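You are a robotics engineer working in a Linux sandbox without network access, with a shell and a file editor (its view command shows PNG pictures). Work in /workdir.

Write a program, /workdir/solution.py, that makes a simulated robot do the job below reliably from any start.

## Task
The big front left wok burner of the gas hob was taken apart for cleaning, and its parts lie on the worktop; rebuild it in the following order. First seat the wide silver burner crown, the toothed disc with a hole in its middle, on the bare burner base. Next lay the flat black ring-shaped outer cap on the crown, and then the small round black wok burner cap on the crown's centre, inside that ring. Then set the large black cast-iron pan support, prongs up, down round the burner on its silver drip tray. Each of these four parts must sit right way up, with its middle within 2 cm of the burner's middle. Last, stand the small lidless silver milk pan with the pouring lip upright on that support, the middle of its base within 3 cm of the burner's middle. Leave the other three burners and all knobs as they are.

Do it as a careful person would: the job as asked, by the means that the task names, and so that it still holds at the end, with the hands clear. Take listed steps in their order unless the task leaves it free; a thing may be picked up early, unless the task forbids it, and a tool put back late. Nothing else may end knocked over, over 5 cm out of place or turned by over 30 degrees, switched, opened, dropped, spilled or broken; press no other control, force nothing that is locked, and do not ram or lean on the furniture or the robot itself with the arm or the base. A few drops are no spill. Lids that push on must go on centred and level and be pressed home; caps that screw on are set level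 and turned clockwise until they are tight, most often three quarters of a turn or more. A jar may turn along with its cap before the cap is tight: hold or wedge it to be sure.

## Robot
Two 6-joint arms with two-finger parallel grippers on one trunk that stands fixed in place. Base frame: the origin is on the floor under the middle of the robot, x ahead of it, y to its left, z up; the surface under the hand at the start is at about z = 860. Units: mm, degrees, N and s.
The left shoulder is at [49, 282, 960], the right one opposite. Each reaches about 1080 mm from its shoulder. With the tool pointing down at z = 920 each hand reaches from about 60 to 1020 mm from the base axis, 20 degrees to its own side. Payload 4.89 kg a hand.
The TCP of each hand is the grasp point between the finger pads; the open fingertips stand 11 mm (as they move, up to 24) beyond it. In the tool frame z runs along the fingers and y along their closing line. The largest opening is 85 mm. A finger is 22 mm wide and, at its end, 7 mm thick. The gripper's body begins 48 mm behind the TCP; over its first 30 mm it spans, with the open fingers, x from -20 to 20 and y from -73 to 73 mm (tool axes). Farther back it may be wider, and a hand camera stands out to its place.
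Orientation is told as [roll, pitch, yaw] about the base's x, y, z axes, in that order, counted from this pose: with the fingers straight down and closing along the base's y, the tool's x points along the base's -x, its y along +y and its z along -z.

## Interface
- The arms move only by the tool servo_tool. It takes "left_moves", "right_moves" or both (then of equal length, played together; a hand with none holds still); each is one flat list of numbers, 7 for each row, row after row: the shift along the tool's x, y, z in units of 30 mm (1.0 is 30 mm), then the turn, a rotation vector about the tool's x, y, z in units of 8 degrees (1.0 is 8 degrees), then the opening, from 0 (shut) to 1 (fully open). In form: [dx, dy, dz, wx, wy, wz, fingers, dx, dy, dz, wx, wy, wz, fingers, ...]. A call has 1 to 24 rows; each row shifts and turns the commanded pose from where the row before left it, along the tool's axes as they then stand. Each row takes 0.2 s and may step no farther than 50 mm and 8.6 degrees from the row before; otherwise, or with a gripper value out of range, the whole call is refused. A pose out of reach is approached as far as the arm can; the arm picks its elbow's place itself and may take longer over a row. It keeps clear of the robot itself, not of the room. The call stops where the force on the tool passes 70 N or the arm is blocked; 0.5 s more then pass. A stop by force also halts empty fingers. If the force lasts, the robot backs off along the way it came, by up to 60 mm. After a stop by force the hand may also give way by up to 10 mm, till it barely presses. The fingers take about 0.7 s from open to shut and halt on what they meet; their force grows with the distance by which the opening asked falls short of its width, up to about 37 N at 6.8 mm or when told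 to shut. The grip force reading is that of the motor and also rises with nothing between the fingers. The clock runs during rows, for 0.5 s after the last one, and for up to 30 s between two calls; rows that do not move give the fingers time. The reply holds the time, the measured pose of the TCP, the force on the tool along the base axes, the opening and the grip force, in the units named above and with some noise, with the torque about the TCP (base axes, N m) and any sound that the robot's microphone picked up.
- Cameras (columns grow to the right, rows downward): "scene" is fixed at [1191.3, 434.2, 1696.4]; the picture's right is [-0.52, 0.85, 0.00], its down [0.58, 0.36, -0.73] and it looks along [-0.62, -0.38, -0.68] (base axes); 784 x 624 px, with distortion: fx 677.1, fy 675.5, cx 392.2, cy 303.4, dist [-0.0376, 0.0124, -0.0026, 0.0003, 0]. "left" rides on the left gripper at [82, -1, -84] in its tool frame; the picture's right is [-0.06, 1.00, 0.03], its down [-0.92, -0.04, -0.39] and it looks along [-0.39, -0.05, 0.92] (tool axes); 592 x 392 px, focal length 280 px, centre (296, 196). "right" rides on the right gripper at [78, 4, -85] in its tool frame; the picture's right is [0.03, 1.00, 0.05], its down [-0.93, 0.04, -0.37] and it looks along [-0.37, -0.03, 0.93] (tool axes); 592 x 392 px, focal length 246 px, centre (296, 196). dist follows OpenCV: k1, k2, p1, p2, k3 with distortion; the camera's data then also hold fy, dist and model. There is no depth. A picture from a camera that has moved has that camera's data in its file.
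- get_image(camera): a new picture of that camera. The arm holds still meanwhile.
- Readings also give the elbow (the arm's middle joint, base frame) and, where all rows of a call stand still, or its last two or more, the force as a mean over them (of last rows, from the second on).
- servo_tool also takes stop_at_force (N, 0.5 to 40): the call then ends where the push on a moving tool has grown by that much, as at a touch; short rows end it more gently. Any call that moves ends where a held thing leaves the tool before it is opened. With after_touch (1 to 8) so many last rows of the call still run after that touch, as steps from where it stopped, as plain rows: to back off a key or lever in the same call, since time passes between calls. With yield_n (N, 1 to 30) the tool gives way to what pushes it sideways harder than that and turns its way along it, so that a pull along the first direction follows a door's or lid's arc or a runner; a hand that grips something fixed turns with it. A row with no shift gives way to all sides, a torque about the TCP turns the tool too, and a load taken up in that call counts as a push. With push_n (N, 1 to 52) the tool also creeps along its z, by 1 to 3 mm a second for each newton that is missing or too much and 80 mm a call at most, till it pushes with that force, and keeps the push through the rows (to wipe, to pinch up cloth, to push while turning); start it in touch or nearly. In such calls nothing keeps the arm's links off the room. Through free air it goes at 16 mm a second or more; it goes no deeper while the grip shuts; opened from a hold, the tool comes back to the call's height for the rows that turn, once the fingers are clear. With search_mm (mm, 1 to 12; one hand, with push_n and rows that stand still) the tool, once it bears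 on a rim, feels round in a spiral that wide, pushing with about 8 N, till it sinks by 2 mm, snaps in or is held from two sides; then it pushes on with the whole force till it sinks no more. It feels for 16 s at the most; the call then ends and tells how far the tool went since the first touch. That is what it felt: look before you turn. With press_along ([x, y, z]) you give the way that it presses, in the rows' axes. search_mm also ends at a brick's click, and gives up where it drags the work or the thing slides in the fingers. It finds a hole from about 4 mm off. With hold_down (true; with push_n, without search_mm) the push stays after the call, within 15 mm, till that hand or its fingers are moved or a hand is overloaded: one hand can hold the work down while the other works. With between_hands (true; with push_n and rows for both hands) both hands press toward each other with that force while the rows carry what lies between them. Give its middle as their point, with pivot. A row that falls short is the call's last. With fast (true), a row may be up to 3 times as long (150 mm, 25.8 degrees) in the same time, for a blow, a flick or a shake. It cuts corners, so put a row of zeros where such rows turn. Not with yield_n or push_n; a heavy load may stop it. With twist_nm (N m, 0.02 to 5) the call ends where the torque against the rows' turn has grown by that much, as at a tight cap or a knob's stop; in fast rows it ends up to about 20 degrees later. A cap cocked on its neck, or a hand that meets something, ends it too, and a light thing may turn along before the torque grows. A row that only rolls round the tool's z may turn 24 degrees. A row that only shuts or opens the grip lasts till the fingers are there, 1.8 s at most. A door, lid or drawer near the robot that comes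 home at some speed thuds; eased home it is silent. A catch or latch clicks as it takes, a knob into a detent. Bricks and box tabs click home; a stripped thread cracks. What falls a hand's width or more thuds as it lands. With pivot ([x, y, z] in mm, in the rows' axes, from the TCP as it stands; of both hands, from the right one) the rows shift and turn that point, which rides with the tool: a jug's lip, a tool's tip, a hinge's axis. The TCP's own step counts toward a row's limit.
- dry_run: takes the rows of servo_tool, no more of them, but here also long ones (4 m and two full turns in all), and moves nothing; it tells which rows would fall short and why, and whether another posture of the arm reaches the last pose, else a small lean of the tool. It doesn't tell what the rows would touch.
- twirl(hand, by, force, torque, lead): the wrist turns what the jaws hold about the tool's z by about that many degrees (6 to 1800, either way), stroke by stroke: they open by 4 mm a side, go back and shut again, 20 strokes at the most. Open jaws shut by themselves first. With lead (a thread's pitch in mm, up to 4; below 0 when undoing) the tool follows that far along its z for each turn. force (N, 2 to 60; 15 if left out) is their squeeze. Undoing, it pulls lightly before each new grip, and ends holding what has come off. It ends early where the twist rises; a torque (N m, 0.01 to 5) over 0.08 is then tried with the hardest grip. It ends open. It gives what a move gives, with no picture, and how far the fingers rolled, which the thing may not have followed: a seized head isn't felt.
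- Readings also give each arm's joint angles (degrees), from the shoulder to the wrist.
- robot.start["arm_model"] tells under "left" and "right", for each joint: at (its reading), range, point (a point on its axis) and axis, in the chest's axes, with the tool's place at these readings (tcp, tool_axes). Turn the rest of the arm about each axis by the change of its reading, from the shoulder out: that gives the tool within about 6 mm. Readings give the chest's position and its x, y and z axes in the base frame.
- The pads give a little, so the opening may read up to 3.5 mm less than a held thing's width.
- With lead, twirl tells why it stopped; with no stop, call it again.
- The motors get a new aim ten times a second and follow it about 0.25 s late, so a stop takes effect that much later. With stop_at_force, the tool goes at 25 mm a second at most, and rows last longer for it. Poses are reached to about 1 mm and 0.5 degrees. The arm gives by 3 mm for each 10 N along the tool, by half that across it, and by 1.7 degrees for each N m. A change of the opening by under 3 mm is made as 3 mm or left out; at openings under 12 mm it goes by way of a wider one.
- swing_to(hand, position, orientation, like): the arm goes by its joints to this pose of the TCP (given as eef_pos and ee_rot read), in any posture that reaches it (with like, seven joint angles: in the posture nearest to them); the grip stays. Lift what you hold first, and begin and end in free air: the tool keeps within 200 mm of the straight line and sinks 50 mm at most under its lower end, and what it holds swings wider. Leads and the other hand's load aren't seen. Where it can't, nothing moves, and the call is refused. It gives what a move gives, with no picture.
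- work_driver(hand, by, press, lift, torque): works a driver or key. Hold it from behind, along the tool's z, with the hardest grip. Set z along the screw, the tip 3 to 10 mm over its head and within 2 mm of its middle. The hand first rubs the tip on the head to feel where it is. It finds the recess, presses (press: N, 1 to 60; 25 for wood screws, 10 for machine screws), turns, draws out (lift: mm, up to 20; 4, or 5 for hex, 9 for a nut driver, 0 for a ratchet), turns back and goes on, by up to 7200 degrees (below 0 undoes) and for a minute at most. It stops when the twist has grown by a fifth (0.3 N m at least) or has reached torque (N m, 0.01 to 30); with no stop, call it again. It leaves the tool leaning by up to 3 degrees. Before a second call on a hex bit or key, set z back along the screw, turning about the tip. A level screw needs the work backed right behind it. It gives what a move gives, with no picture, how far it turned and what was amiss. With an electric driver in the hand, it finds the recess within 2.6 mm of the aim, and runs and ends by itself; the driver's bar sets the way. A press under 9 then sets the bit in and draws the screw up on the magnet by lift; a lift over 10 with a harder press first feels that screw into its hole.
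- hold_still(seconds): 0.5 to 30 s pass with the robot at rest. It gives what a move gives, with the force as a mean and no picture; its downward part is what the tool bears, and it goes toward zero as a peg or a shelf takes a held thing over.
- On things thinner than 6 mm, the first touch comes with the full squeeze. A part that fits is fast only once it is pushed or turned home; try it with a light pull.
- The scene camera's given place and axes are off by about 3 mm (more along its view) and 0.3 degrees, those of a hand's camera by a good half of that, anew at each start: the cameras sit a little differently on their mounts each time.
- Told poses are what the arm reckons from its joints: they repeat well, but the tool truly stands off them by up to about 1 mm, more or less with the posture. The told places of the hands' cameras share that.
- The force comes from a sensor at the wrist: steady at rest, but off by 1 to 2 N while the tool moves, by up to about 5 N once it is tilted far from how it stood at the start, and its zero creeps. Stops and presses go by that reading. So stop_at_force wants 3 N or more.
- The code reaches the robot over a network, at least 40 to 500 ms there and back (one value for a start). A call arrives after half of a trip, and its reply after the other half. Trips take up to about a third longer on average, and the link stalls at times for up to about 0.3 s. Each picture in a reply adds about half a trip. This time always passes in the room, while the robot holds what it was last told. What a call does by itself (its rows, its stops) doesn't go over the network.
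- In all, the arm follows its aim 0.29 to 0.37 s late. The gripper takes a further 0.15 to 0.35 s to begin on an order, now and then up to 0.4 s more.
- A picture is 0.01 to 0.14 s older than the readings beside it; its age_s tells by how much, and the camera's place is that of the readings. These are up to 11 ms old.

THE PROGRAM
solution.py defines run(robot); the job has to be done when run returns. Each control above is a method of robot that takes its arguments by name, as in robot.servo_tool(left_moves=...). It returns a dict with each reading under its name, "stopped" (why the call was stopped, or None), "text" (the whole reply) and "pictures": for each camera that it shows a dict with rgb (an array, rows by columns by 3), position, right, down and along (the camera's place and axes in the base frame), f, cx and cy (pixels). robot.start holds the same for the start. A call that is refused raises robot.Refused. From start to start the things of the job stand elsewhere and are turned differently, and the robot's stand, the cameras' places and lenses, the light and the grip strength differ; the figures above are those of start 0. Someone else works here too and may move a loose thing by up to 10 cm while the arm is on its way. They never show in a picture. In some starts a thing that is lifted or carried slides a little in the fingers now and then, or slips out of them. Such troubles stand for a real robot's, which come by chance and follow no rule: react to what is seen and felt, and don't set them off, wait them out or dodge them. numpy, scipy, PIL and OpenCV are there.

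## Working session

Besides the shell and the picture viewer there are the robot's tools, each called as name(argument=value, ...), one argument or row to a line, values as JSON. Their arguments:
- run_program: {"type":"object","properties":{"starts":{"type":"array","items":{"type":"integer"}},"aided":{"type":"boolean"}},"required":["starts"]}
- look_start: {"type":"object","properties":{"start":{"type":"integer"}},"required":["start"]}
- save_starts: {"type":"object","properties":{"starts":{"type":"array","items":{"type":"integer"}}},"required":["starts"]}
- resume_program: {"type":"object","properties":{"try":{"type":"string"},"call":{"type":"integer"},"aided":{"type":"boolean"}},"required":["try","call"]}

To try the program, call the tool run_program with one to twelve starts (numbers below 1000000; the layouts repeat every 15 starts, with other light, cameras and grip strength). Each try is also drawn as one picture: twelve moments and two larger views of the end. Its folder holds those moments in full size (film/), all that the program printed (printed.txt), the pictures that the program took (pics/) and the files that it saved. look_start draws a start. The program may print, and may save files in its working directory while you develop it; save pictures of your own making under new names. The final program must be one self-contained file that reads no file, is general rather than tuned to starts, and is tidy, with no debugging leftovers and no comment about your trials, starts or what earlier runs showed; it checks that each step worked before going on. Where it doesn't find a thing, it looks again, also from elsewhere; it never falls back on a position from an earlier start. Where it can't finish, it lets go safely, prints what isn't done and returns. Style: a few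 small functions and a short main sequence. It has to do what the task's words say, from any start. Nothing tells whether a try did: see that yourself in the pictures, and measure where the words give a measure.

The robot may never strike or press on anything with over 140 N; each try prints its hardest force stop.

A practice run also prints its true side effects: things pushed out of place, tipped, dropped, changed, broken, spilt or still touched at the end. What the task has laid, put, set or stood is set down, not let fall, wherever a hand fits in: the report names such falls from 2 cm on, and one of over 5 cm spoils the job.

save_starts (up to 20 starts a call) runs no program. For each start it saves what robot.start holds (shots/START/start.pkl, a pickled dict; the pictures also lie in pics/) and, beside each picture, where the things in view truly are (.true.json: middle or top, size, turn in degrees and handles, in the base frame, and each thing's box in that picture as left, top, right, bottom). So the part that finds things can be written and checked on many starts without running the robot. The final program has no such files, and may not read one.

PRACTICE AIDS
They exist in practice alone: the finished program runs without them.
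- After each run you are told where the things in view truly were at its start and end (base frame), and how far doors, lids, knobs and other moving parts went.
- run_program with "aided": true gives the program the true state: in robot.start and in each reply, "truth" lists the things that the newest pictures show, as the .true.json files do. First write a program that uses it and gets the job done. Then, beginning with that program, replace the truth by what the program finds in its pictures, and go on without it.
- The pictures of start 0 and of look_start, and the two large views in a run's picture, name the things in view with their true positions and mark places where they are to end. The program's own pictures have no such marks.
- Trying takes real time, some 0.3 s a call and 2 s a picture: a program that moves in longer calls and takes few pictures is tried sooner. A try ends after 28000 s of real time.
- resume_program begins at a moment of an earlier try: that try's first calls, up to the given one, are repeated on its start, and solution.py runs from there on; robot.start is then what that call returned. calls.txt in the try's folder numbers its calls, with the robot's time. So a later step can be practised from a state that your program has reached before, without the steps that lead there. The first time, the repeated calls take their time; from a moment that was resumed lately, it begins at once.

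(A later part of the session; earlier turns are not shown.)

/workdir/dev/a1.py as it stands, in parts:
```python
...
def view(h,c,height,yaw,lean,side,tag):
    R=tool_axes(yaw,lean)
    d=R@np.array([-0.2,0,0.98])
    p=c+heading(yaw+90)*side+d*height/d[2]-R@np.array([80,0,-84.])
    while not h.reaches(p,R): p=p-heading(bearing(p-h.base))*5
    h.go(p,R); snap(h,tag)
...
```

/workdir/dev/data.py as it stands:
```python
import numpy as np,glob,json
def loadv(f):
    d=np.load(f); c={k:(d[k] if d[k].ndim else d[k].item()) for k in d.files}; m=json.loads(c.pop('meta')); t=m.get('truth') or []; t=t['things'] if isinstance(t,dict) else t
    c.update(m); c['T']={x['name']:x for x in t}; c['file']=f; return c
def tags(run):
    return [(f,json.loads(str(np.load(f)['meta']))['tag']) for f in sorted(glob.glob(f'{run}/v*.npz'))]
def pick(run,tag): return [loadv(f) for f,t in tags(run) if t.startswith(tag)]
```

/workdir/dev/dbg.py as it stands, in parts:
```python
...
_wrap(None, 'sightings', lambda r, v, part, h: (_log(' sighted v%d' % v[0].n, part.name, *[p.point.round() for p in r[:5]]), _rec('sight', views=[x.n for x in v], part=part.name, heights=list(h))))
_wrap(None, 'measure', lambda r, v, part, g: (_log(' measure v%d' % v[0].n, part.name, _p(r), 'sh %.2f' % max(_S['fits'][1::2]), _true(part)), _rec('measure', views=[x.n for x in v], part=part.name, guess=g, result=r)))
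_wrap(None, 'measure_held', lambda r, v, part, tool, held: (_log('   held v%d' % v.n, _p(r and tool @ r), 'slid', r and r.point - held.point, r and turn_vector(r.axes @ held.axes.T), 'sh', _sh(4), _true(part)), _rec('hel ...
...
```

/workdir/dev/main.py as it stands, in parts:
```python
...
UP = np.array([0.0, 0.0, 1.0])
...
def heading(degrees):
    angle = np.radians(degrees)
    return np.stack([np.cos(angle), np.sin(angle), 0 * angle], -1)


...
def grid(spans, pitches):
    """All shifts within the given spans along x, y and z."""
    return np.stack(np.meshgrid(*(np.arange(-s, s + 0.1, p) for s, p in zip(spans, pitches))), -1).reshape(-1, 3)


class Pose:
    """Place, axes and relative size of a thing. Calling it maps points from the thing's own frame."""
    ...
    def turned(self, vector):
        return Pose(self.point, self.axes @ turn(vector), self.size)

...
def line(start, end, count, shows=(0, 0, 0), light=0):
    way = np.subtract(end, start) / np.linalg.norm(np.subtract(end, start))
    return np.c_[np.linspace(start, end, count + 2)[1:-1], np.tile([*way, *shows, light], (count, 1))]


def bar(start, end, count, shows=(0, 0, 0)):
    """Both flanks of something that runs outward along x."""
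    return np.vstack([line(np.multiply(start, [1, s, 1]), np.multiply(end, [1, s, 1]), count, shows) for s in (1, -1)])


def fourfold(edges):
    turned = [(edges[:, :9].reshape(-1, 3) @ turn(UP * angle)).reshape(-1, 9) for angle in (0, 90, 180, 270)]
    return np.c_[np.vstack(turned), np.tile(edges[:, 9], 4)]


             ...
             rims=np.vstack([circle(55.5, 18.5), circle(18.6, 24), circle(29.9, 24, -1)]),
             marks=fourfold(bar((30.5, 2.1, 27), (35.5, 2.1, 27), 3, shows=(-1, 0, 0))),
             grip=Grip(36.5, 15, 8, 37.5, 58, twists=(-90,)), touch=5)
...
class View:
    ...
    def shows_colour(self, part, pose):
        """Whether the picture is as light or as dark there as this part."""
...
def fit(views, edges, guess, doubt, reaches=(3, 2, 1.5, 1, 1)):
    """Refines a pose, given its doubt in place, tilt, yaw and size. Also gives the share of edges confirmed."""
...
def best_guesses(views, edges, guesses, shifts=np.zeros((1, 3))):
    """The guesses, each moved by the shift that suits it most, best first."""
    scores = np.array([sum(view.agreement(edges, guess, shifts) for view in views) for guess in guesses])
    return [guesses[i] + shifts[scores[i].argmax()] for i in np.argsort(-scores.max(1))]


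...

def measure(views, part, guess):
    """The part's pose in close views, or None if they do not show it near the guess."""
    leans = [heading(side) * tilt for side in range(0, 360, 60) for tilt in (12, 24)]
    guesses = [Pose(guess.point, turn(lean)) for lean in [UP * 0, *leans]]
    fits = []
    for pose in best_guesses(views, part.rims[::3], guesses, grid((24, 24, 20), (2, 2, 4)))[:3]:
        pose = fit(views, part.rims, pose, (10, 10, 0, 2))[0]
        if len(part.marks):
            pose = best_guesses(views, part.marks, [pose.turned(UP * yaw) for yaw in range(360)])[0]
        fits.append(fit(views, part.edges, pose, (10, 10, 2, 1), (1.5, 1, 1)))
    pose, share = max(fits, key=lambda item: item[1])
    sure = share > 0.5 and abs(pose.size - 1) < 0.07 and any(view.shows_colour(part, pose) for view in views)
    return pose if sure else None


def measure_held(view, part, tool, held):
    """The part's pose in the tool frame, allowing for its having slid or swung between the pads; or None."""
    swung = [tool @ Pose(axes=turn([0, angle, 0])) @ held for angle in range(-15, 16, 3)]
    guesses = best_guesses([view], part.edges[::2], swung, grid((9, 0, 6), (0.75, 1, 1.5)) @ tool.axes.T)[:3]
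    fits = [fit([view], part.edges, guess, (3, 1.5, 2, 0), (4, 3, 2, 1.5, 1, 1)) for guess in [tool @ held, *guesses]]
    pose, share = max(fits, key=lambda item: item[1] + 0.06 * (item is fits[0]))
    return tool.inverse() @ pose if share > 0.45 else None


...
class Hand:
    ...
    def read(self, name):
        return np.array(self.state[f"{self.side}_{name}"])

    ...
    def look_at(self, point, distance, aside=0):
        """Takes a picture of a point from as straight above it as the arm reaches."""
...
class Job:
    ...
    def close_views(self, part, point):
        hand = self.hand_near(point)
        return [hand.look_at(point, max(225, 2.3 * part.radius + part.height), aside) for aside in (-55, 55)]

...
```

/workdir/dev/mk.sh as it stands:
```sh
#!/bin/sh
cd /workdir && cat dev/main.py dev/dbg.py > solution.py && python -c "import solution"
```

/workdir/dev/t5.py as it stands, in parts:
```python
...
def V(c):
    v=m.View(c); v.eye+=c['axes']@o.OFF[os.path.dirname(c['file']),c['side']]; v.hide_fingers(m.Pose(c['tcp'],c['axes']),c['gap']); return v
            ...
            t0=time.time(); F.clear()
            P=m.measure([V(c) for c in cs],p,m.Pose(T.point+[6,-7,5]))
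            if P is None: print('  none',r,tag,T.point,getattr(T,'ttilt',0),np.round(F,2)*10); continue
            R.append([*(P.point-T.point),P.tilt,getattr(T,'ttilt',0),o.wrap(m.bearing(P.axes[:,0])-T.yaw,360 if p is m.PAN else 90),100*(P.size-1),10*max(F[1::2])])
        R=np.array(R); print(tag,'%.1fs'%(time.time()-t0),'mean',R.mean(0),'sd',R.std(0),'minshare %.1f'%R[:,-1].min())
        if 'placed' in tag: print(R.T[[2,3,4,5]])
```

View /workdir/pics/a.png

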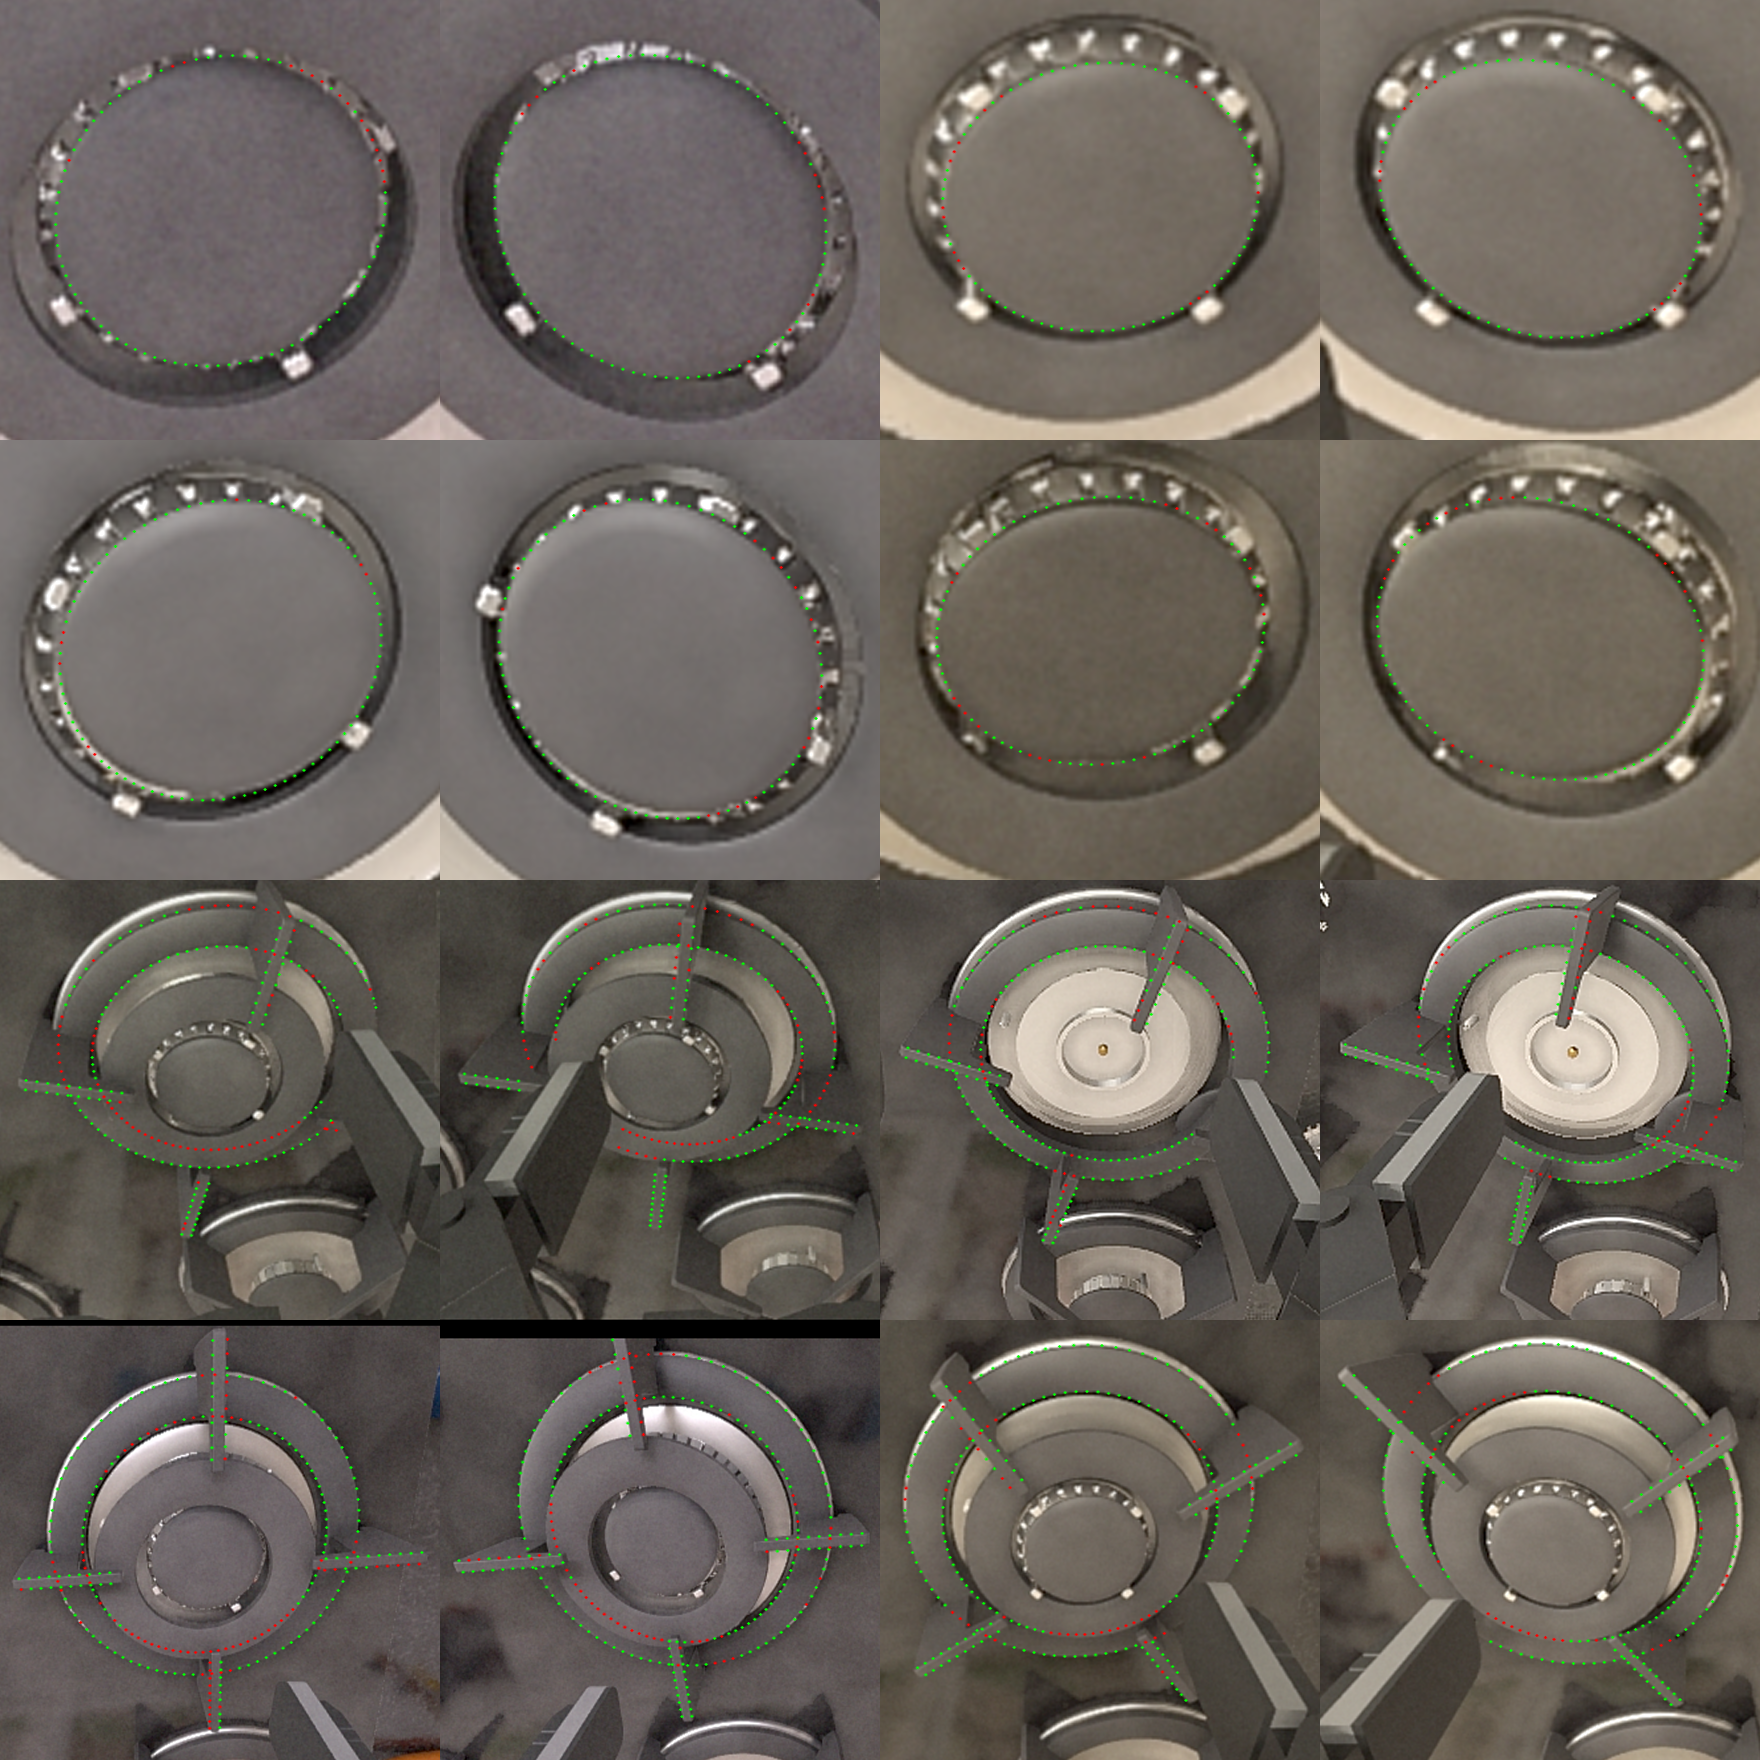

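```bash
cd /workdir/dev && cat > ed.py <<'E'
def sub(*pairs,f='/workdir/dev/main.py'):
    s=open(f).read()
    for a,b in zip(pairs[::2],pairs[1::2]):
        assert s.count(a)==1,(s.count(a),a)
        s=s.replace(a,b)
    open(f,'w').write(s)
def block(start,end,new,f='/workdir/dev/main.py'):
    s=open(f).read(); a=s.index(start); b=s.index(end,a+1) if end else len(s)
    open(f,'w').write(s[:a]+new+s[b:])
E
python - <<'E'
from ed import *
block('def measure(views','def measure_held','''def measure(views, part, guess, size_doubt=0):
    """The part's pose in close views, or None if they do not show it near the guess."""
    leaning = [guess.turned(heading(side) * tilt) for side in range(0, 360, 60) for tilt in (12, 24)]
    fits = []
    for pose in [guess] + best_guesses(views, part.rims[::3], [guess] + leaning, grid((24, 24, 20), (2, 2, 4)))[:3]:
        pose = fit(views, part.edges, pose, (10, 10, 0, size_doubt))[0]
        if len(part.marks):
            pose = best_guesses(views, part.marks, [pose.turned(UP * yaw) for yaw in range(360)])[0]
        fits.append(fit(views, part.edges, pose, (10, 10, 2, size_doubt), (1.5, 1, 1)))
    pose, share = max(fits, key=lambda item: item[1] + 0.06 * (item is fits[0]))
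    sure = share > 0.5 and abs(pose.size - 1) < 0.07 and any(view.shows_colour(part, pose) for view in views)
    return pose if sure else None


''')
sub('''        return [hand.look_at(point, max(225, 2.3 * part.radius + part.height), aside) for aside in (-55, 55)]''',
'''        distance = max(2.3 * part.radius + part.height, self.worktop + 240 - point[2])
        return [hand.look_at(point, distance, aside * distance) for aside in (-0.23, 0.23)]''',
'part, guess)\n                if pose:','part, guess, size_doubt=2)\n                if pose:',
'''marks=fourfold(bar((30.5, 2.1, 27), (35.5, 2.1, 27), 3, shows=(-1, 0, 0))),''',
'''marks=fourfold(np.vstack([bar((30.5, 2.1, 27), (35.5, 2.1, 27), 3, shows=(-1, 0, 0)),
                                       line((35, -2, 27), (35, 2, 27), 3, shows=(-1, 0, 0))])),''')
sub("m.Pose(T.point+[6,-7,5]))","m.Pose(T.point+[6,-7,5]),2) if 'placed' not in tag else m.measure([V(c) for c in cs],p,m.Pose(T.point+[1,-1,0],T.axes))","        R=np.array(R); print(tag","        if not R: continue\n        R=np.array(R); print(tag",f='t5.py')
E
python t5.py | grep -A4 placed | grep -v ^pair; ./mk.sh
```

```text
placed wok burner crown 0.7s mean [-0.3 -0.   0.4  2.3  2.2 -4.3  0.   8.8] sd [0.4 0.7 0.5 1.3 1.6 3.7 0.  0.5] minshare 7.7
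[[  0.7   0.5   0.8  -0.2   0.2   0.4  -1.    0.2   1.3   0.3   0.4   0.7]
 [  3.9   3.4   2.5   3.1   0.7   0.4   3.7   0.7   0.5   2.6   2.6   3.3]
 [  3.    4.    3.    3.    0.    0.    4.    0.    0.    3.    3.    3. ]
 [ -2.5  -3.1  -3.2  -2.4  -2.1  -3.3  -2.5  -1.7  -2.9  -2.7 -12.6 -12.3]]
--
placed ring-shaped outer burner cap 0.4s mean [-0.3  0.2 -0.1  6.9  6.8  0.   0.   8.4] sd [0.5 0.7 0.4 3.  3.1 0.2 0.  0.4] minshare 7.6
[[-0.8 -0.2  0.1  0.2  0.3 -0.  -1.   0.1  0.2 -0.5 -0.5  0.5]
 [ 5.5  5.   6.   8.4  7.7  8.2 11.2  0.6  7.9  3.   7.6 11.4]
 [ 5.   5.   6.   9.   8.   8.  11.   0.   8.   3.   7.  11. ]
 [ 0.  -0.1 -0.   0.3 -0.1 -0.   0.4 -0.   0.2 -0.   0.2 -0.6]]
--
placed wok burner cap 0.2s mean [-0.  -0.2  0.9  5.5  4.9  0.2  0.   7.6] sd [0.9 0.6 1.5 6.3 7.2 0.6 0.  0.9] minshare 6.4
[[-0.9  2.6  0.2  0.9  1.6  1.1 -1.   0.2  3.6  2.7  1.7 -1.3]
 [ 9.   3.1  2.8 24.7  1.6  1.   2.4  1.8  5.2  7.   6.   1.9]
 [ 9.   0.   3.  27.   0.   0.   3.   5.   6.   3.   3.   0. ]
 [ 0.4  0.   0.   2.1 -0.  -0.   0.   0.   0.1  0.1  0.   0. ]]
--
placed large pan support 0.6s mean [0.3 0.5 0.5 2.  1.8 0.2 0.  6.7] sd [1.4 1.3 0.7 3.2 3.  0.3 0.  0.6] minshare 5.6
[[ 0.4  0.7  0.5  1.4  0.9  0.6 -1.1 -0.2  0.7 -0.4  1.1  1.2]
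 [ 0.9  0.3  0.1 11.9  0.5  0.2  2.1  1.2  0.8  0.5  1.   4.1]
 [ 1.   0.   0.  11.   0.   0.   2.   1.   1.   0.   1.   4. ]
 [ 0.3  0.2  0.3  1.2 -0.   0.4 -0.1  0.4  0.4 -0.1  0.2 -0.2]]
```

run_program(
  starts=[0,7],
  aided=true,
)

```text
start 0: the program crashed; ended at 32 s after 20 calls; force stops 0; side effects: none; picture: runs/007_start0/film.png
truly, at the start (base frame, mm): wok burner crown middle [454.0, 104.0, 874.0], turned 91.0 degrees; wok burner base top [876.0, 67.0, 930.0], turned -96.0 degrees; ring-shaped outer burner cap middle [581.0, -158.0, 862.0], turned 73.0 degrees; wok burner head top [454.0, 104.0, 880.0], turned 91.0 degrees; wok burner cap middle [418.0, -177.0, 864.0], turned 114.0 degrees; large pan support middle [540.0, 337.0, 888.0], turned -118.0 degrees; wok burner drip tray top [876.0, 67.0, 918.0], turned -96.0 degrees; milk pan middle [462.0, -460.0, 909.0], turned -84.0 degrees; wok burner top [540.0, 337.0, 915.0], turned -117.0 degrees; battery middle [794.0, 347.0, 891.0], turned -68.0 degrees; back right burner knob middle [756.0, -206.0, 939.0], turned to 0.0 degrees (shut 0.0, open 180.0); back left burner knob middle [763.0, -146.0, 939.0], turned to 0.0 degrees (shut 0.0, open 180.0); battery drawer middle [791.0, 88.0, 876.0], slid to 0.0 (shut 0.0, open 82.0); small burner knob middle [750.0, -267.0, 939.0], turned to 0.0 degrees (shut 0.0, open 180.0); back right burner knob top middle [756.0, -206.0, 926.0], slid to -0.0 (shut 0.0, open 3.0); back left burner knob top middle [763.0, -146.0, 926.0], slid to -0.0 (shut 0.0, open 3.0)
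truly, at the end (base frame, mm): wok burner crown middle [454.0, 104.0, 874.0], turned 91.0 degrees; wok burner base top [876.0, 67.0, 930.0], turned -96.0 degrees; ring-shaped outer burner cap middle [581.0, -158.0, 862.0], turned 73.0 degrees; wok burner head top [454.0, 104.0, 880.0], turned 91.0 degrees; wok burner cap middle [418.0, -177.0, 864.0], turned 114.0 degrees; large pan support middle [540.0, 337.0, 888.0], turned -118.0 degrees; wok burner drip tray top [876.0, 67.0, 918.0], turned -96.0 degrees; milk pan middle [462.0, -460.0, 909.0], turned -84.0 degrees; wok burner top [540.0, 337.0, 915.0], turned -117.0 degrees; wok burner knob middle [769.0, -85.0, 939.0], turned to 0.0 degrees (shut 0.0, open 180.0); wok burner knob top middle [769.0, -85.0, 926.0], slid to -0.0 (shut 0.0, open 3.0); battery drawer middle [791.0, 88.0, 876.0], slid to 0.0 (shut 0.0, open 82.0); back left burner knob middle [763.0, -146.0, 939.0], turned to 0.0 degrees (shut 0.0, open 180.0); back left burner knob top middle [763.0, -146.0, 926.0], slid to -0.0 (shut 0.0, open 3.0); gas hob middle [984.0, -108.0, 899.0], turned -96.0 degrees; small burner cap middle [882.0, -213.0, 943.0], turned -96.0 degrees
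truly, parts that move: back right burner knob turns from 0 (shut) to 180 (open) degrees: 0 at the start, 0 to 0 on the way, 0 at the end; back left burner knob turns from 0 (shut) to 180 (open) degrees: 0 at the start, 0 to 0 on the way, 0 at the end; battery drawer slides from 0 (shut) to 82 (open) mm: 0 at the start, 0 to 0 on the way, 0 at the end; small burner knob turns from 0 (shut) to 180 (open) degrees: 0 at the start, 0 to 0 on the way, 0 at the end; back right burner knob top slides from 0 (shut) to 3 (open) mm: -0 at the start, -0 to -0 on the way, -0 at the end; back left burner knob top slides from 0 (shut) to 3 (open) mm: -0 at the start, -0 to -0 on the way, -0 at the end; wok burner knob turns from 0 (shut) to 180 (open) degrees: 0 at the start, 0 to 0 on the way, 0 at the end; small burner knob top slides from 0 (shut) to 3 (open) mm: -0 at the start, -0 to -0 on the way, -0 at the end
Traceback (most recent call last):
  File "solution.py", line 676, in run
    _run(_R(robot)); print('end', _S['t'], 's,', _S['n'], 'pictures')
    ~~~~^^^^^^^^^^^
  File "solution.py", line 613, in run
    job.find_burner()
    ~~~~~~~~~~~~~~~^^
  File "solution.py", line 494, in find_burner
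    self.placed[BASE] = self.find(BASE)
                        ~~~~~~~~~^^^^^^
  File "solution.py", line 488, in find
    pose = measure(self.close_views(part, guess.point), part, guess, size_doubt=2)
  File "solution.py", line 647, in g
    r = f(*a, **k); after(r, *a, **k); return r
                    ~~~~~^^^^^^^^^^^^
TypeError: <lambda>() got an unexpected keyword argument 'size_doubt'

start 7: the program crashed; ended at 30 s after 20 calls; force stops 0; side effects: none; picture: runs/007_start7/film.png
truly, at the start (base frame, mm): wok burner crown middle [480.0, 138.0, 870.0], turned 126.0 degrees; wok burner base top [867.0, 243.0, 926.0], turned -85.0 degrees; ring-shaped outer burner cap middle [495.0, -23.0, 858.0], turned -68.0 degrees; wok burner head top [480.0, 138.0, 875.0], turned 126.0 degrees; wok burner cap middle [553.0, -149.0, 860.0], turned 149.0 degrees; large pan support middle [560.0, 404.0, 884.0], turned 164.0 degrees; wok burner drip tray top [867.0, 243.0, 914.0], turned -85.0 degrees; milk pan middle [654.0, -437.0, 905.0], turned -70.0 degrees; wok burner top [560.0, 404.0, 912.0], turned 165.0 degrees; battery middle [765.0, 428.0, 886.0], turned -128.0 degrees; battery drawer middle [780.0, 248.0, 872.0], slid to 0.0 (shut 0.0, open 82.0); wok burner knob middle [791.0, 74.0, 935.0], turned to 0.0 degrees (shut 0.0, open 180.0); battery middle [765.0, 517.0, 886.0], turned -102.0 degrees; wok burner knob top middle [791.0, 74.0, 922.0], slid to -0.0 (shut 0.0, open 3.0); back left burner knob middle [796.0, 13.0, 935.0], turned to 0.0 degrees (shut 0.0, open 180.0); small burner knob middle [806.0, -108.0, 935.0], turned to 0.0 degrees (shut 0.0, open 180.0)
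truly, at the end (base frame, mm): wok burner crown middle [480.0, 138.0, 870.0], turned 126.0 degrees; wok burner base top [867.0, 243.0, 926.0], turned -85.0 degrees; ring-shaped outer burner cap middle [495.0, -23.0, 858.0], turned -68.0 degrees; wok burner head top [480.0, 138.0, 875.0], turned 126.0 degrees; wok burner cap middle [553.0, -149.0, 860.0], turned 149.0 degrees; large pan support middle [560.0, 404.0, 884.0], turned 164.0 degrees; wok burner drip tray top [867.0, 243.0, 914.0], turned -85.0 degrees; milk pan middle [654.0, -437.0, 905.0], turned -70.0 degrees; wok burner top [560.0, 404.0, 912.0], turned 165.0 degrees; wok burner knob middle [791.0, 74.0, 935.0], turned to 0.0 degrees (shut 0.0, open 180.0); wok burner knob top middle [791.0, 74.0, 922.0], slid to -0.0 (shut 0.0, open 3.0); battery drawer middle [780.0, 248.0, 872.0], slid to 0.0 (shut 0.0, open 82.0); back left burner knob middle [796.0, 13.0, 935.0], turned to 0.0 degrees (shut 0.0, open 180.0); back left burner knob top middle [796.0, 13.0, 922.0], slid to -0.0 (shut 0.0, open 3.0); gas hob middle [1007.0, 92.0, 894.0], turned -85.0 degrees; small burner cap middle [926.0, -30.0, 939.0], turned -85.0 degrees
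truly, parts that move: battery drawer slides from 0 (shut) to 82 (open) mm: 0 at the start, 0 to 0 on the way, 0 at the end; wok burner knob turns from 0 (shut) to 180 (open) degrees: 0 at the start, 0 to 0 on the way, 0 at the end; wok burner knob top slides from 0 (shut) to 3 (open) mm: -0 at the start, -0 to -0 on the way, -0 at the end; back left burner knob turns from 0 (shut) to 180 (open) degrees: 0 at the start, 0 to 0 on the way, 0 at the end; small burner knob turns from 0 (shut) to 180 (open) degrees: 0 at the start, 0 to 0 on the way, 0 at the end; small burner knob top slides from 0 (shut) to 3 (open) mm: -0 at the start, -0 to -0 on the way, -0 at the end; back right burner knob turns from 0 (shut) to 180 (open) degrees: 0 at the start, 0 to 0 on the way, 0 at the end; back right burner knob top slides from 0 (shut) to 3 (open) mm: -0 at the start, -0 to -0 on the way, -0 at the end
Traceback (most recent call last):
  File "solution.py", line 676, in run
    _run(_R(robot)); print('end', _S['t'], 's,', _S['n'], 'pictures')
    ~~~~^^^^^^^^^^^
  File "solution.py", line 613, in run
    job.find_burner()
    ~~~~~~~~~~~~~~~^^
  File "solution.py", line 494, in find_burner
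    self.placed[BASE] = self.find(BASE)
                        ~~~~~~~~~^^^^^^
  File "solution.py", line 488, in find
    pose = measure(self.close_views(part, guess.point), part, guess, size_doubt=2)
  File "solution.py", line 647, in g
    r = f(*a, **k); after(r, *a, **k); return r
                    ~~~~~^^^^^^^^^^^^
TypeError: <lambda>() got an unexpected keyword argument 'size_doubt'
```

```bash
cd /workdir/dev && sed -i "s/lambda r, v, part, g: (_log(' measure/lambda r, v, part, g, **k: (_log(' measure/; s/part=part.name, guess=g, result=r/part=part.name, guess=g, result=r, **k/" dbg.py && ./mk.sh; cat ../runs/007_start0/log.txt
```

```text
   25  sighted v1 burner base [877.  66. 928.] [876.  67. 928.] [876.  68. 927.] [855.  85. 954.] [896.  85. 908.]
```

run_program(
  starts=[0,7],
  aided=true,
)

```text
start 0: the program ran to its end; ended at 316 s after 167 calls; force stops 0; side effects: none; picture: runs/008_start0/film.png
truly, at the start (base frame, mm): wok burner crown middle [454.0, 104.0, 874.0], turned 91.0 degrees; wok burner base top [876.0, 67.0, 930.0], turned -96.0 degrees; ring-shaped outer burner cap middle [581.0, -158.0, 862.0], turned 73.0 degrees; wok burner head top [454.0, 104.0, 880.0], turned 91.0 degrees; wok burner cap middle [418.0, -177.0, 864.0], turned 114.0 degrees; large pan support middle [540.0, 337.0, 888.0], turned -118.0 degrees; wok burner drip tray top [876.0, 67.0, 918.0], turned -96.0 degrees; milk pan middle [462.0, -460.0, 909.0], turned -84.0 degrees; wok burner top [540.0, 337.0, 915.0], turned -117.0 degrees; battery middle [794.0, 347.0, 891.0], turned -68.0 degrees; back right burner knob middle [756.0, -206.0, 939.0], turned to 0.0 degrees (shut 0.0, open 180.0); back left burner knob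 middle [763.0, -146.0, 939.0], turned to 0.0 degrees (shut 0.0, open 180.0); battery drawer middle [791.0, 88.0, 876.0], slid to 0.0 (shut 0.0, open 82.0); small burner knob middle [750.0, -267.0, 939.0], turned to 0.0 degrees (shut 0.0, open 180.0); back right burner knob top middle [756.0, -206.0, 926.0], slid to -0.0 (shut 0.0, open 3.0); back left burner knob top middle [763.0, -146.0, 926.0], slid to -0.0 (shut 0.0, open 3.0)
truly, at the end (base frame, mm): wok burner crown middle [875.0, 67.0, 944.0], turned 169.0 degrees; wok burner base top [876.0, 67.0, 930.0], turned -96.0 degrees; ring-shaped outer burner cap middle [875.0, 67.0, 950.0], turned 145.0 degrees; wok burner head top [875.0, 67.0, 950.0], turned 169.0 degrees; wok burner cap middle [874.0, 67.0, 954.0], turned 106.0 degrees; large pan support middle [875.0, 67.0, 946.0], turned -95.0 degrees; wok burner drip tray top [876.0, 67.0, 918.0], turned -96.0 degrees; milk pan middle [871.0, -6.0, 1023.0], turned -90.0 degrees; wok burner top [875.0, 67.0, 973.0], turned -94.0 degrees; sponge middle [534.0, 657.0, 876.0]; measuring jug middle [386.0, -892.0, 932.0], turned -154.0 degrees
truly, parts that move: back right burner knob turns from 0 (shut) to 180 (open) degrees: 0 at the start, 0 to 0 on the way, 0 at the end; back left burner knob turns from 0 (shut) to 180 (open) degrees: 0 at the start, 0 to 0 on the way, 0 at the end; battery drawer slides from 0 (shut) to 82 (open) mm: 0 at the start, 0 to 0 on the way, 0 at the end; small burner knob turns from 0 (shut) to 180 (open) degrees: 0 at the start, 0 to 0 on the way, 0 at the end; back right burner knob top slides from 0 (shut) to 3 (open) mm: -0 at the start, -0 to -0 on the way, -0 at the end; back left burner knob top slides from 0 (shut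) to 3 (open) mm: -0 at the start, -0 to -0 on the way, -0 at the end; wok burner knob turns from 0 (shut) to 180 (open) degrees: 0 at the start, 0 to 0 on the way, 0 at the end; small burner knob top slides from 0 (shut) to 3 (open) mm: -0 at the start, -0 to -0 on the way, -0 at the end
end 315.7 s, 41 pictures

start 7: the program ran to its end; ended at 444 s after 259 calls; force stops 0; side effects: none; picture: runs/008_start7/film.png
truly, at the start (base frame, mm): wok burner crown middle [480.0, 138.0, 870.0], turned 126.0 degrees; wok burner base top [867.0, 243.0, 926.0], turned -85.0 degrees; ring-shaped outer burner cap middle [495.0, -23.0, 858.0], turned -68.0 degrees; wok burner head top [480.0, 138.0, 875.0], turned 126.0 degrees; wok burner cap middle [553.0, -149.0, 860.0], turned 149.0 degrees; large pan support middle [560.0, 404.0, 884.0], turned 164.0 degrees; wok burner drip tray top [867.0, 243.0, 914.0], turned -85.0 degrees; milk pan middle [654.0, -437.0, 905.0], turned -70.0 degrees; wok burner top [560.0, 404.0, 912.0], turned 165.0 degrees; battery middle [765.0, 428.0, 886.0], turned -128.0 degrees; battery drawer middle [780.0, 248.0, 872.0], slid to 0.0 (shut 0.0, open 82.0); wok burner knob middle [791.0, 74.0, 935.0], turned to 0.0 degrees (shut 0.0, open 180.0); battery middle [765.0, 517.0, 886.0], turned -102.0 degrees; wok burner knob top middle [791.0, 74.0, 922.0], slid to -0.0 (shut 0.0, open 3.0); back left burner knob middle [796.0, 13.0, 935.0], turned to 0.0 degrees (shut 0.0, open 180.0); small burner knob middle [806.0, -108.0, 935.0], turned to 0.0 degrees (shut 0.0, open 180.0)
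truly, at the end (base frame, mm): wok burner crown middle [867.0, 242.0, 940.0], turned 148.0 degrees; wok burner base top [867.0, 243.0, 926.0], turned -85.0 degrees; ring-shaped outer burner cap middle [867.0, 242.0, 945.0], turned -18.0 degrees; wok burner head top [867.0, 242.0, 945.0], turned 148.0 degrees; large pan support middle [867.0, 242.0, 941.0], turned 145.0 degrees; milk pan middle [839.0, 171.0, 1018.0], turned -110.0 degrees; wok burner top [867.0, 242.0, 969.0], turned 146.0 degrees; sponge middle [497.0, 678.0, 872.0]; measuring jug middle [591.0, -749.0, 928.0], turned -119.0 degrees
truly, parts that move: battery drawer slides from 0 (shut) to 82 (open) mm: 0 at the start, 0 to 0 on the way, 0 at the end; wok burner knob turns from 0 (shut) to 180 (open) degrees: 0 at the start, 0 to 0 on the way, 0 at the end; wok burner knob top slides from 0 (shut) to 3 (open) mm: -0 at the start, -0 to -0 on the way, -0 at the end; back left burner knob turns from 0 (shut) to 180 (open) degrees: 0 at the start, 0 to 0 on the way, 0 at the end; small burner knob turns from 0 (shut) to 180 (open) degrees: 0 at the start, 0 to 0 on the way, 0 at the end; small burner knob top slides from 0 (shut) to 3 (open) mm: -0 at the start, -0 to -0 on the way, -0 at the end; back right burner knob turns from 0 (shut) to 180 (open) degrees: 0 at the start, 0 to 0 on the way, 0 at the end; back right burner knob top slides from 0 (shut) to 3 (open) mm: -0 at the start, -0 to -0 on the way, -0 at the end
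end 444.0 s, 66 pictures
```

```bash
cd /workdir; cut -c1-210 runs/008_start0/log.txt
```

```text
   25  sighted v1 burner base [877.  66. 929.] [876.  67. 929.] [876.  67. 927.] [893.  47. 899.] [903.  79. 900.]
   31  measure v8 burner base [875.3  67.7 929.7] tilt 0.5 yaw 0 size 0.998 sh 0.91 | TRUE [876.  67. 930.] tilt None yaw -96.0
   31  sighted v1 crown [454. 103. 861.] [453. 103. 861.] [454. 104. 860.] [891.  63. 886.] [888.  47. 886.]
   39  measure v10 crown [453.8 104.1 859.5] tilt 0.4 yaw -2 size 1.002 sh 0.90 | TRUE [454.  104.  859.8] tilt 0 yaw 91.0
   39  sighted v1 ring cap [ 581. -156.  857.] [ 582. -159.  858.] [ 580. -158.  859.] [ 580. -158.  861.] [ 868. -209.  948.]
   39  sighted v1 centre cap [ 417. -176.  857.] [ 417. -178.  857.] [ 418. -180.  857.] [ 878. -204.  947.] [ 873. -211.  950.]
   39  sighted v1 pan support [540. 336. 859.] [540. 337. 858.] [ 898. -218.  890.] [ 900. -242.  882.]
   39  sighted v1 milk pan [ 456. -384.  862.] [ 457. -386.  861.] [892.  63. 864.] [853.  66. 872.] [ 847. -208.  893.]
   39  plan crown ('left', 'sides 73 150 lean 0 twist -90') goal [875.3  67.7 929.7]
   49    pre v12 [-0.3  0.2  0.3] 0.90
   56      slow end - aim [ 0.  -0.3 -0.1] F [0.8 0.3 0.4]
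   58    take True gap 37.1 N 36.2 off [-0.2 -0.2  0.2]
   66    held v13 [873.1  69.3 972.9] tilt 0.3 yaw 150 size 1.002 slid [0.3 3.1 0. ] [-0.2  0.2  0.1] sh 0.69 0.67 0.53 0.48 | TRUE [873.   69.  973.8] tilt 0 yaw 169.0
   74      stop row 13 (left hand): the force on the tool changed by as much as  [845.7  84.8 959.3] F [0.5 0.  1.3] gap 37.1
   74      slow end - aim [-0.7  0.3  6. ] F [0.5 0.  1.3]
   82  measure v14 crown [874.9  67.8 929.8] tilt 0.2 yaw 84 size 1.000 sh 0.79 | TRUE [875.   67.  929.8] tilt 0 yaw 169.0
   82 SEATED crown [-0.4  0.2  0.1] tilt 0.2
   88      SHORT [-1.9 -0.5 -2.2]
   93  measure v16 ring cap [ 580.8 -157.8  859.9] tilt 0.2 yaw 0 size 0.998 sh 0.98 | TRUE [ 581.  -158.   859.9] tilt 0 yaw 73.0
   93  plan ring cap ('left', 'sides 60 130 lean 0 twist -90') goal [874.9  67.8 946.7]
  104    pre v18 [ 0.8  0.8 -0.6] 0.90
  112      stop row 12 (left hand): the force on the tool changed by as much as  [ 605.5 -115.8  882.1] F [-0.1  0.2  1.4] gap 42.5
  112      slow end - aim [0.2 0.3 2.8] F [-0.1  0.2  1.4]
  115    take True gap 23.1 N 36.7 off [ 1.   1.1 -0.2]
  124    held v19 [874.9  67.6 972.2] tilt 1.6 yaw 130 size 0.998 slid [0.4 1.1 2.2] [-1.8  0.2 -0. ] sh 0.84 0.84 0.61 0.61 | TRUE [875.   67.  972.9] tilt 2 yaw 144.0
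  131      stop row 15 (left hand): the force on the tool changed by as much as  [845.  103.7 977.3] F [ 0.9 -0.3  1.4] gap 22.8
  131      slow end - aim [-0.  -0.2  4.4] F [ 0.9 -0.3  1.4]
  140  measure v20 ring cap [875.4  67.5 946.5] tilt 0.4 yaw 130 size 1.000 sh 0.84 | TRUE [875.   67.  947.9] tilt 0 yaw 145.0
  140 SEATED ring cap [ 0.5 -0.3 -0.2] tilt 0.4
  145      SHORT [2.  1.1 1.6]
  150  measure v22 centre cap [ 417.7 -177.2  859. ] tilt 0.5 yaw 0 size 1.003 sh 0.98 | TRUE [ 418.  -177.   859.5] tilt 0 yaw 114.0
  150  plan centre cap ('left', 'sides -135 -140 lean 10 twist 90') goal [874.9  67.8 949.2]
  159      SHORT [ 2.5  1.  -1.4]
  160    pre v24 [0.5 0.3 0.1] 0.98
  168      slow end - aim [-0.1 -0.8 -0.2] F [0.1 0.  0.8]
  170    take True gap 59.8 N 36.7 off [ 0.4 -0.5  0.2]
  180    held v25 [874.4  68.9 973. ] tilt 0.3 yaw -140 size 1.003 slid [ 0.7  0.4 -0.5] [ 0.  -0.3 -0. ] sh 0.89 0.91 0.81 0.83 | TRUE [874.   68.  973.5] tilt 1 yaw 107.0
  185      stop row 9 (left hand): the force on the tool changed by as much as w [872.8  69.1 973.3] F [-0.2  0.   1.3] gap 59.5
  185      slow end - aim [-0.6  0.   8.6] F [-0.2  0.   1.3]
  187    held v26 [874.6  67.5 960.4] tilt 1.2 yaw -140 size 1.003 slid [-0.1 -0.1  1.2] [-0.7  0.5  0.1] sh 0.88 0.89 0.90 0.89 | TRUE [874.   67.  961.5] tilt 1 yaw 106.0
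  192      stop row 11 (left hand): the force on the tool changed by as much as  [873.4  69.6 973.3] F [0.1 1.1 1.9] gap 59.5
  192      slow end - aim [ 0.1 -0.1  7.4] F [0.1 1.1 1.9]
  200  measure v27 centre cap [874.4  67.8 949.8] tilt 0.4 yaw -140 size 1.000 sh 0.84 | TRUE [874.   67.  949.5] tilt 0 yaw 106.0
  200 SEATED centre cap [-0.5 -0.   0.7] tilt 0.4
  206  measure v29 pan support [539.5 336.8 859.8] tilt 0.1 yaw -163 size 0.998 sh 0.87 | TRUE [540.  337.  860.2] tilt 0 yaw -118.0
  206  plan pan support ('left', 'sides 107 130 lean 0 twist -90') goal [875.3  67.7 917.7]
  210    pre v31 [-0.2  0.5  0.7] 0.78
  218      slow end - aim [ 0.7  0.3 -0.1] F [0.2 0.4 0.7]
  220    take True gap 58.1 N 36.9 off [ 0.4  0.6 -0.3]
  229    held v32 [875.4  67.9 975.7] tilt 0.7 yaw 130 size 0.998 slid [ 1.1 -0.2 -1.8] [0.9 0.3 0.1] sh 0.64 0.64 0.39 0.64 | TRUE [875.   67.  975.2] tilt 1 yaw -95.0
  237      stop row 11 (left hand): the force on the tool changed by as much as  [826.2 126.4 982.6] F [ 0.3  0.3 -3.5] gap 58.1
  237      slow end - aim [-0.4 -0.3 11.1] F [ 0.3  0.3 -3.5]
  238    held v33 [874.8  67.7 926.5] tilt 0.8 yaw 130 size 0.998 slid [-0.1  0.2  5.3] [-0.7  0.1 -0.4] sh 0.36 0.65 0.46 0.44 | TRUE [875.   67.  926.2] tilt 1 yaw -95.0
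  244      stop row 14 (left hand): the force on the tool changed by as much as  [825.9 127.2 982.6] F [ 0.4  1.  -2. ] gap 58.1
  244      slow end - aim [-0.6 -0.1  6.8] F [ 0.4  1.  -2. ]
  253  measure v34 pan support [875.   67.4 917.9] tilt 0.1 yaw 130 size 1.000 sh 0.75 | TRUE [875.   67.  918.2] tilt 0 yaw -95.0
  253 SEATED pan support [-0.4 -0.2  0.1] tilt 0.1
  263  measure v36 milk pan [ 457.7 -385.6  859.9] tilt 0.6 yaw -84 size 0.998 sh 0.89 | TRUE [ 457.  -384.1  859.8] tilt 0 yaw -84.0
  263  plan milk pan ('right', 'sides -84 -90 lean 38 twist 0') goal [875.   67.4 973.1]
  269    pre v38 [ 0.2 -0.4  0.4] 0.95
  276      slow end - aim [-0.2  0.1 -0.3] F [ 1.2 -0.5  2. ]
  278    take True gap 24.8 N 36.6 off [ 0.  -0.2 -0.1]
  289    held v39 [876.9  66.9 995.1] tilt 0.6 yaw -91 size 0.998 slid [ 1.  -0.1 -1.1] [0.3 0.4 0.8] sh 0.85 0.86 0.82 0.61 | TRUE [877.3  67.9 993.8] tilt 1 yaw -91.0
  295      stop row 14 (right hand): the force on the tool changed by as much as [ 874.9  -36.7 1036.3] F [ 0.9 -0.4 -0.4] gap 24.8
  295      slow end - aim [-0.2  0.1  6.9] F [ 0.9 -0.4 -0.4]
  304      SHORT [-1.3  2.   2.5]
  311  measure v40 milk pan [874.9  68.9 973. ] tilt 0.2 yaw -89 size 1.000 sh 0.84 | TRUE [874.   70.  973.8] tilt 0 yaw -90.0
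  311 SEATED milk pan [-0.1  1.5 -0.1] tilt 0.2
```

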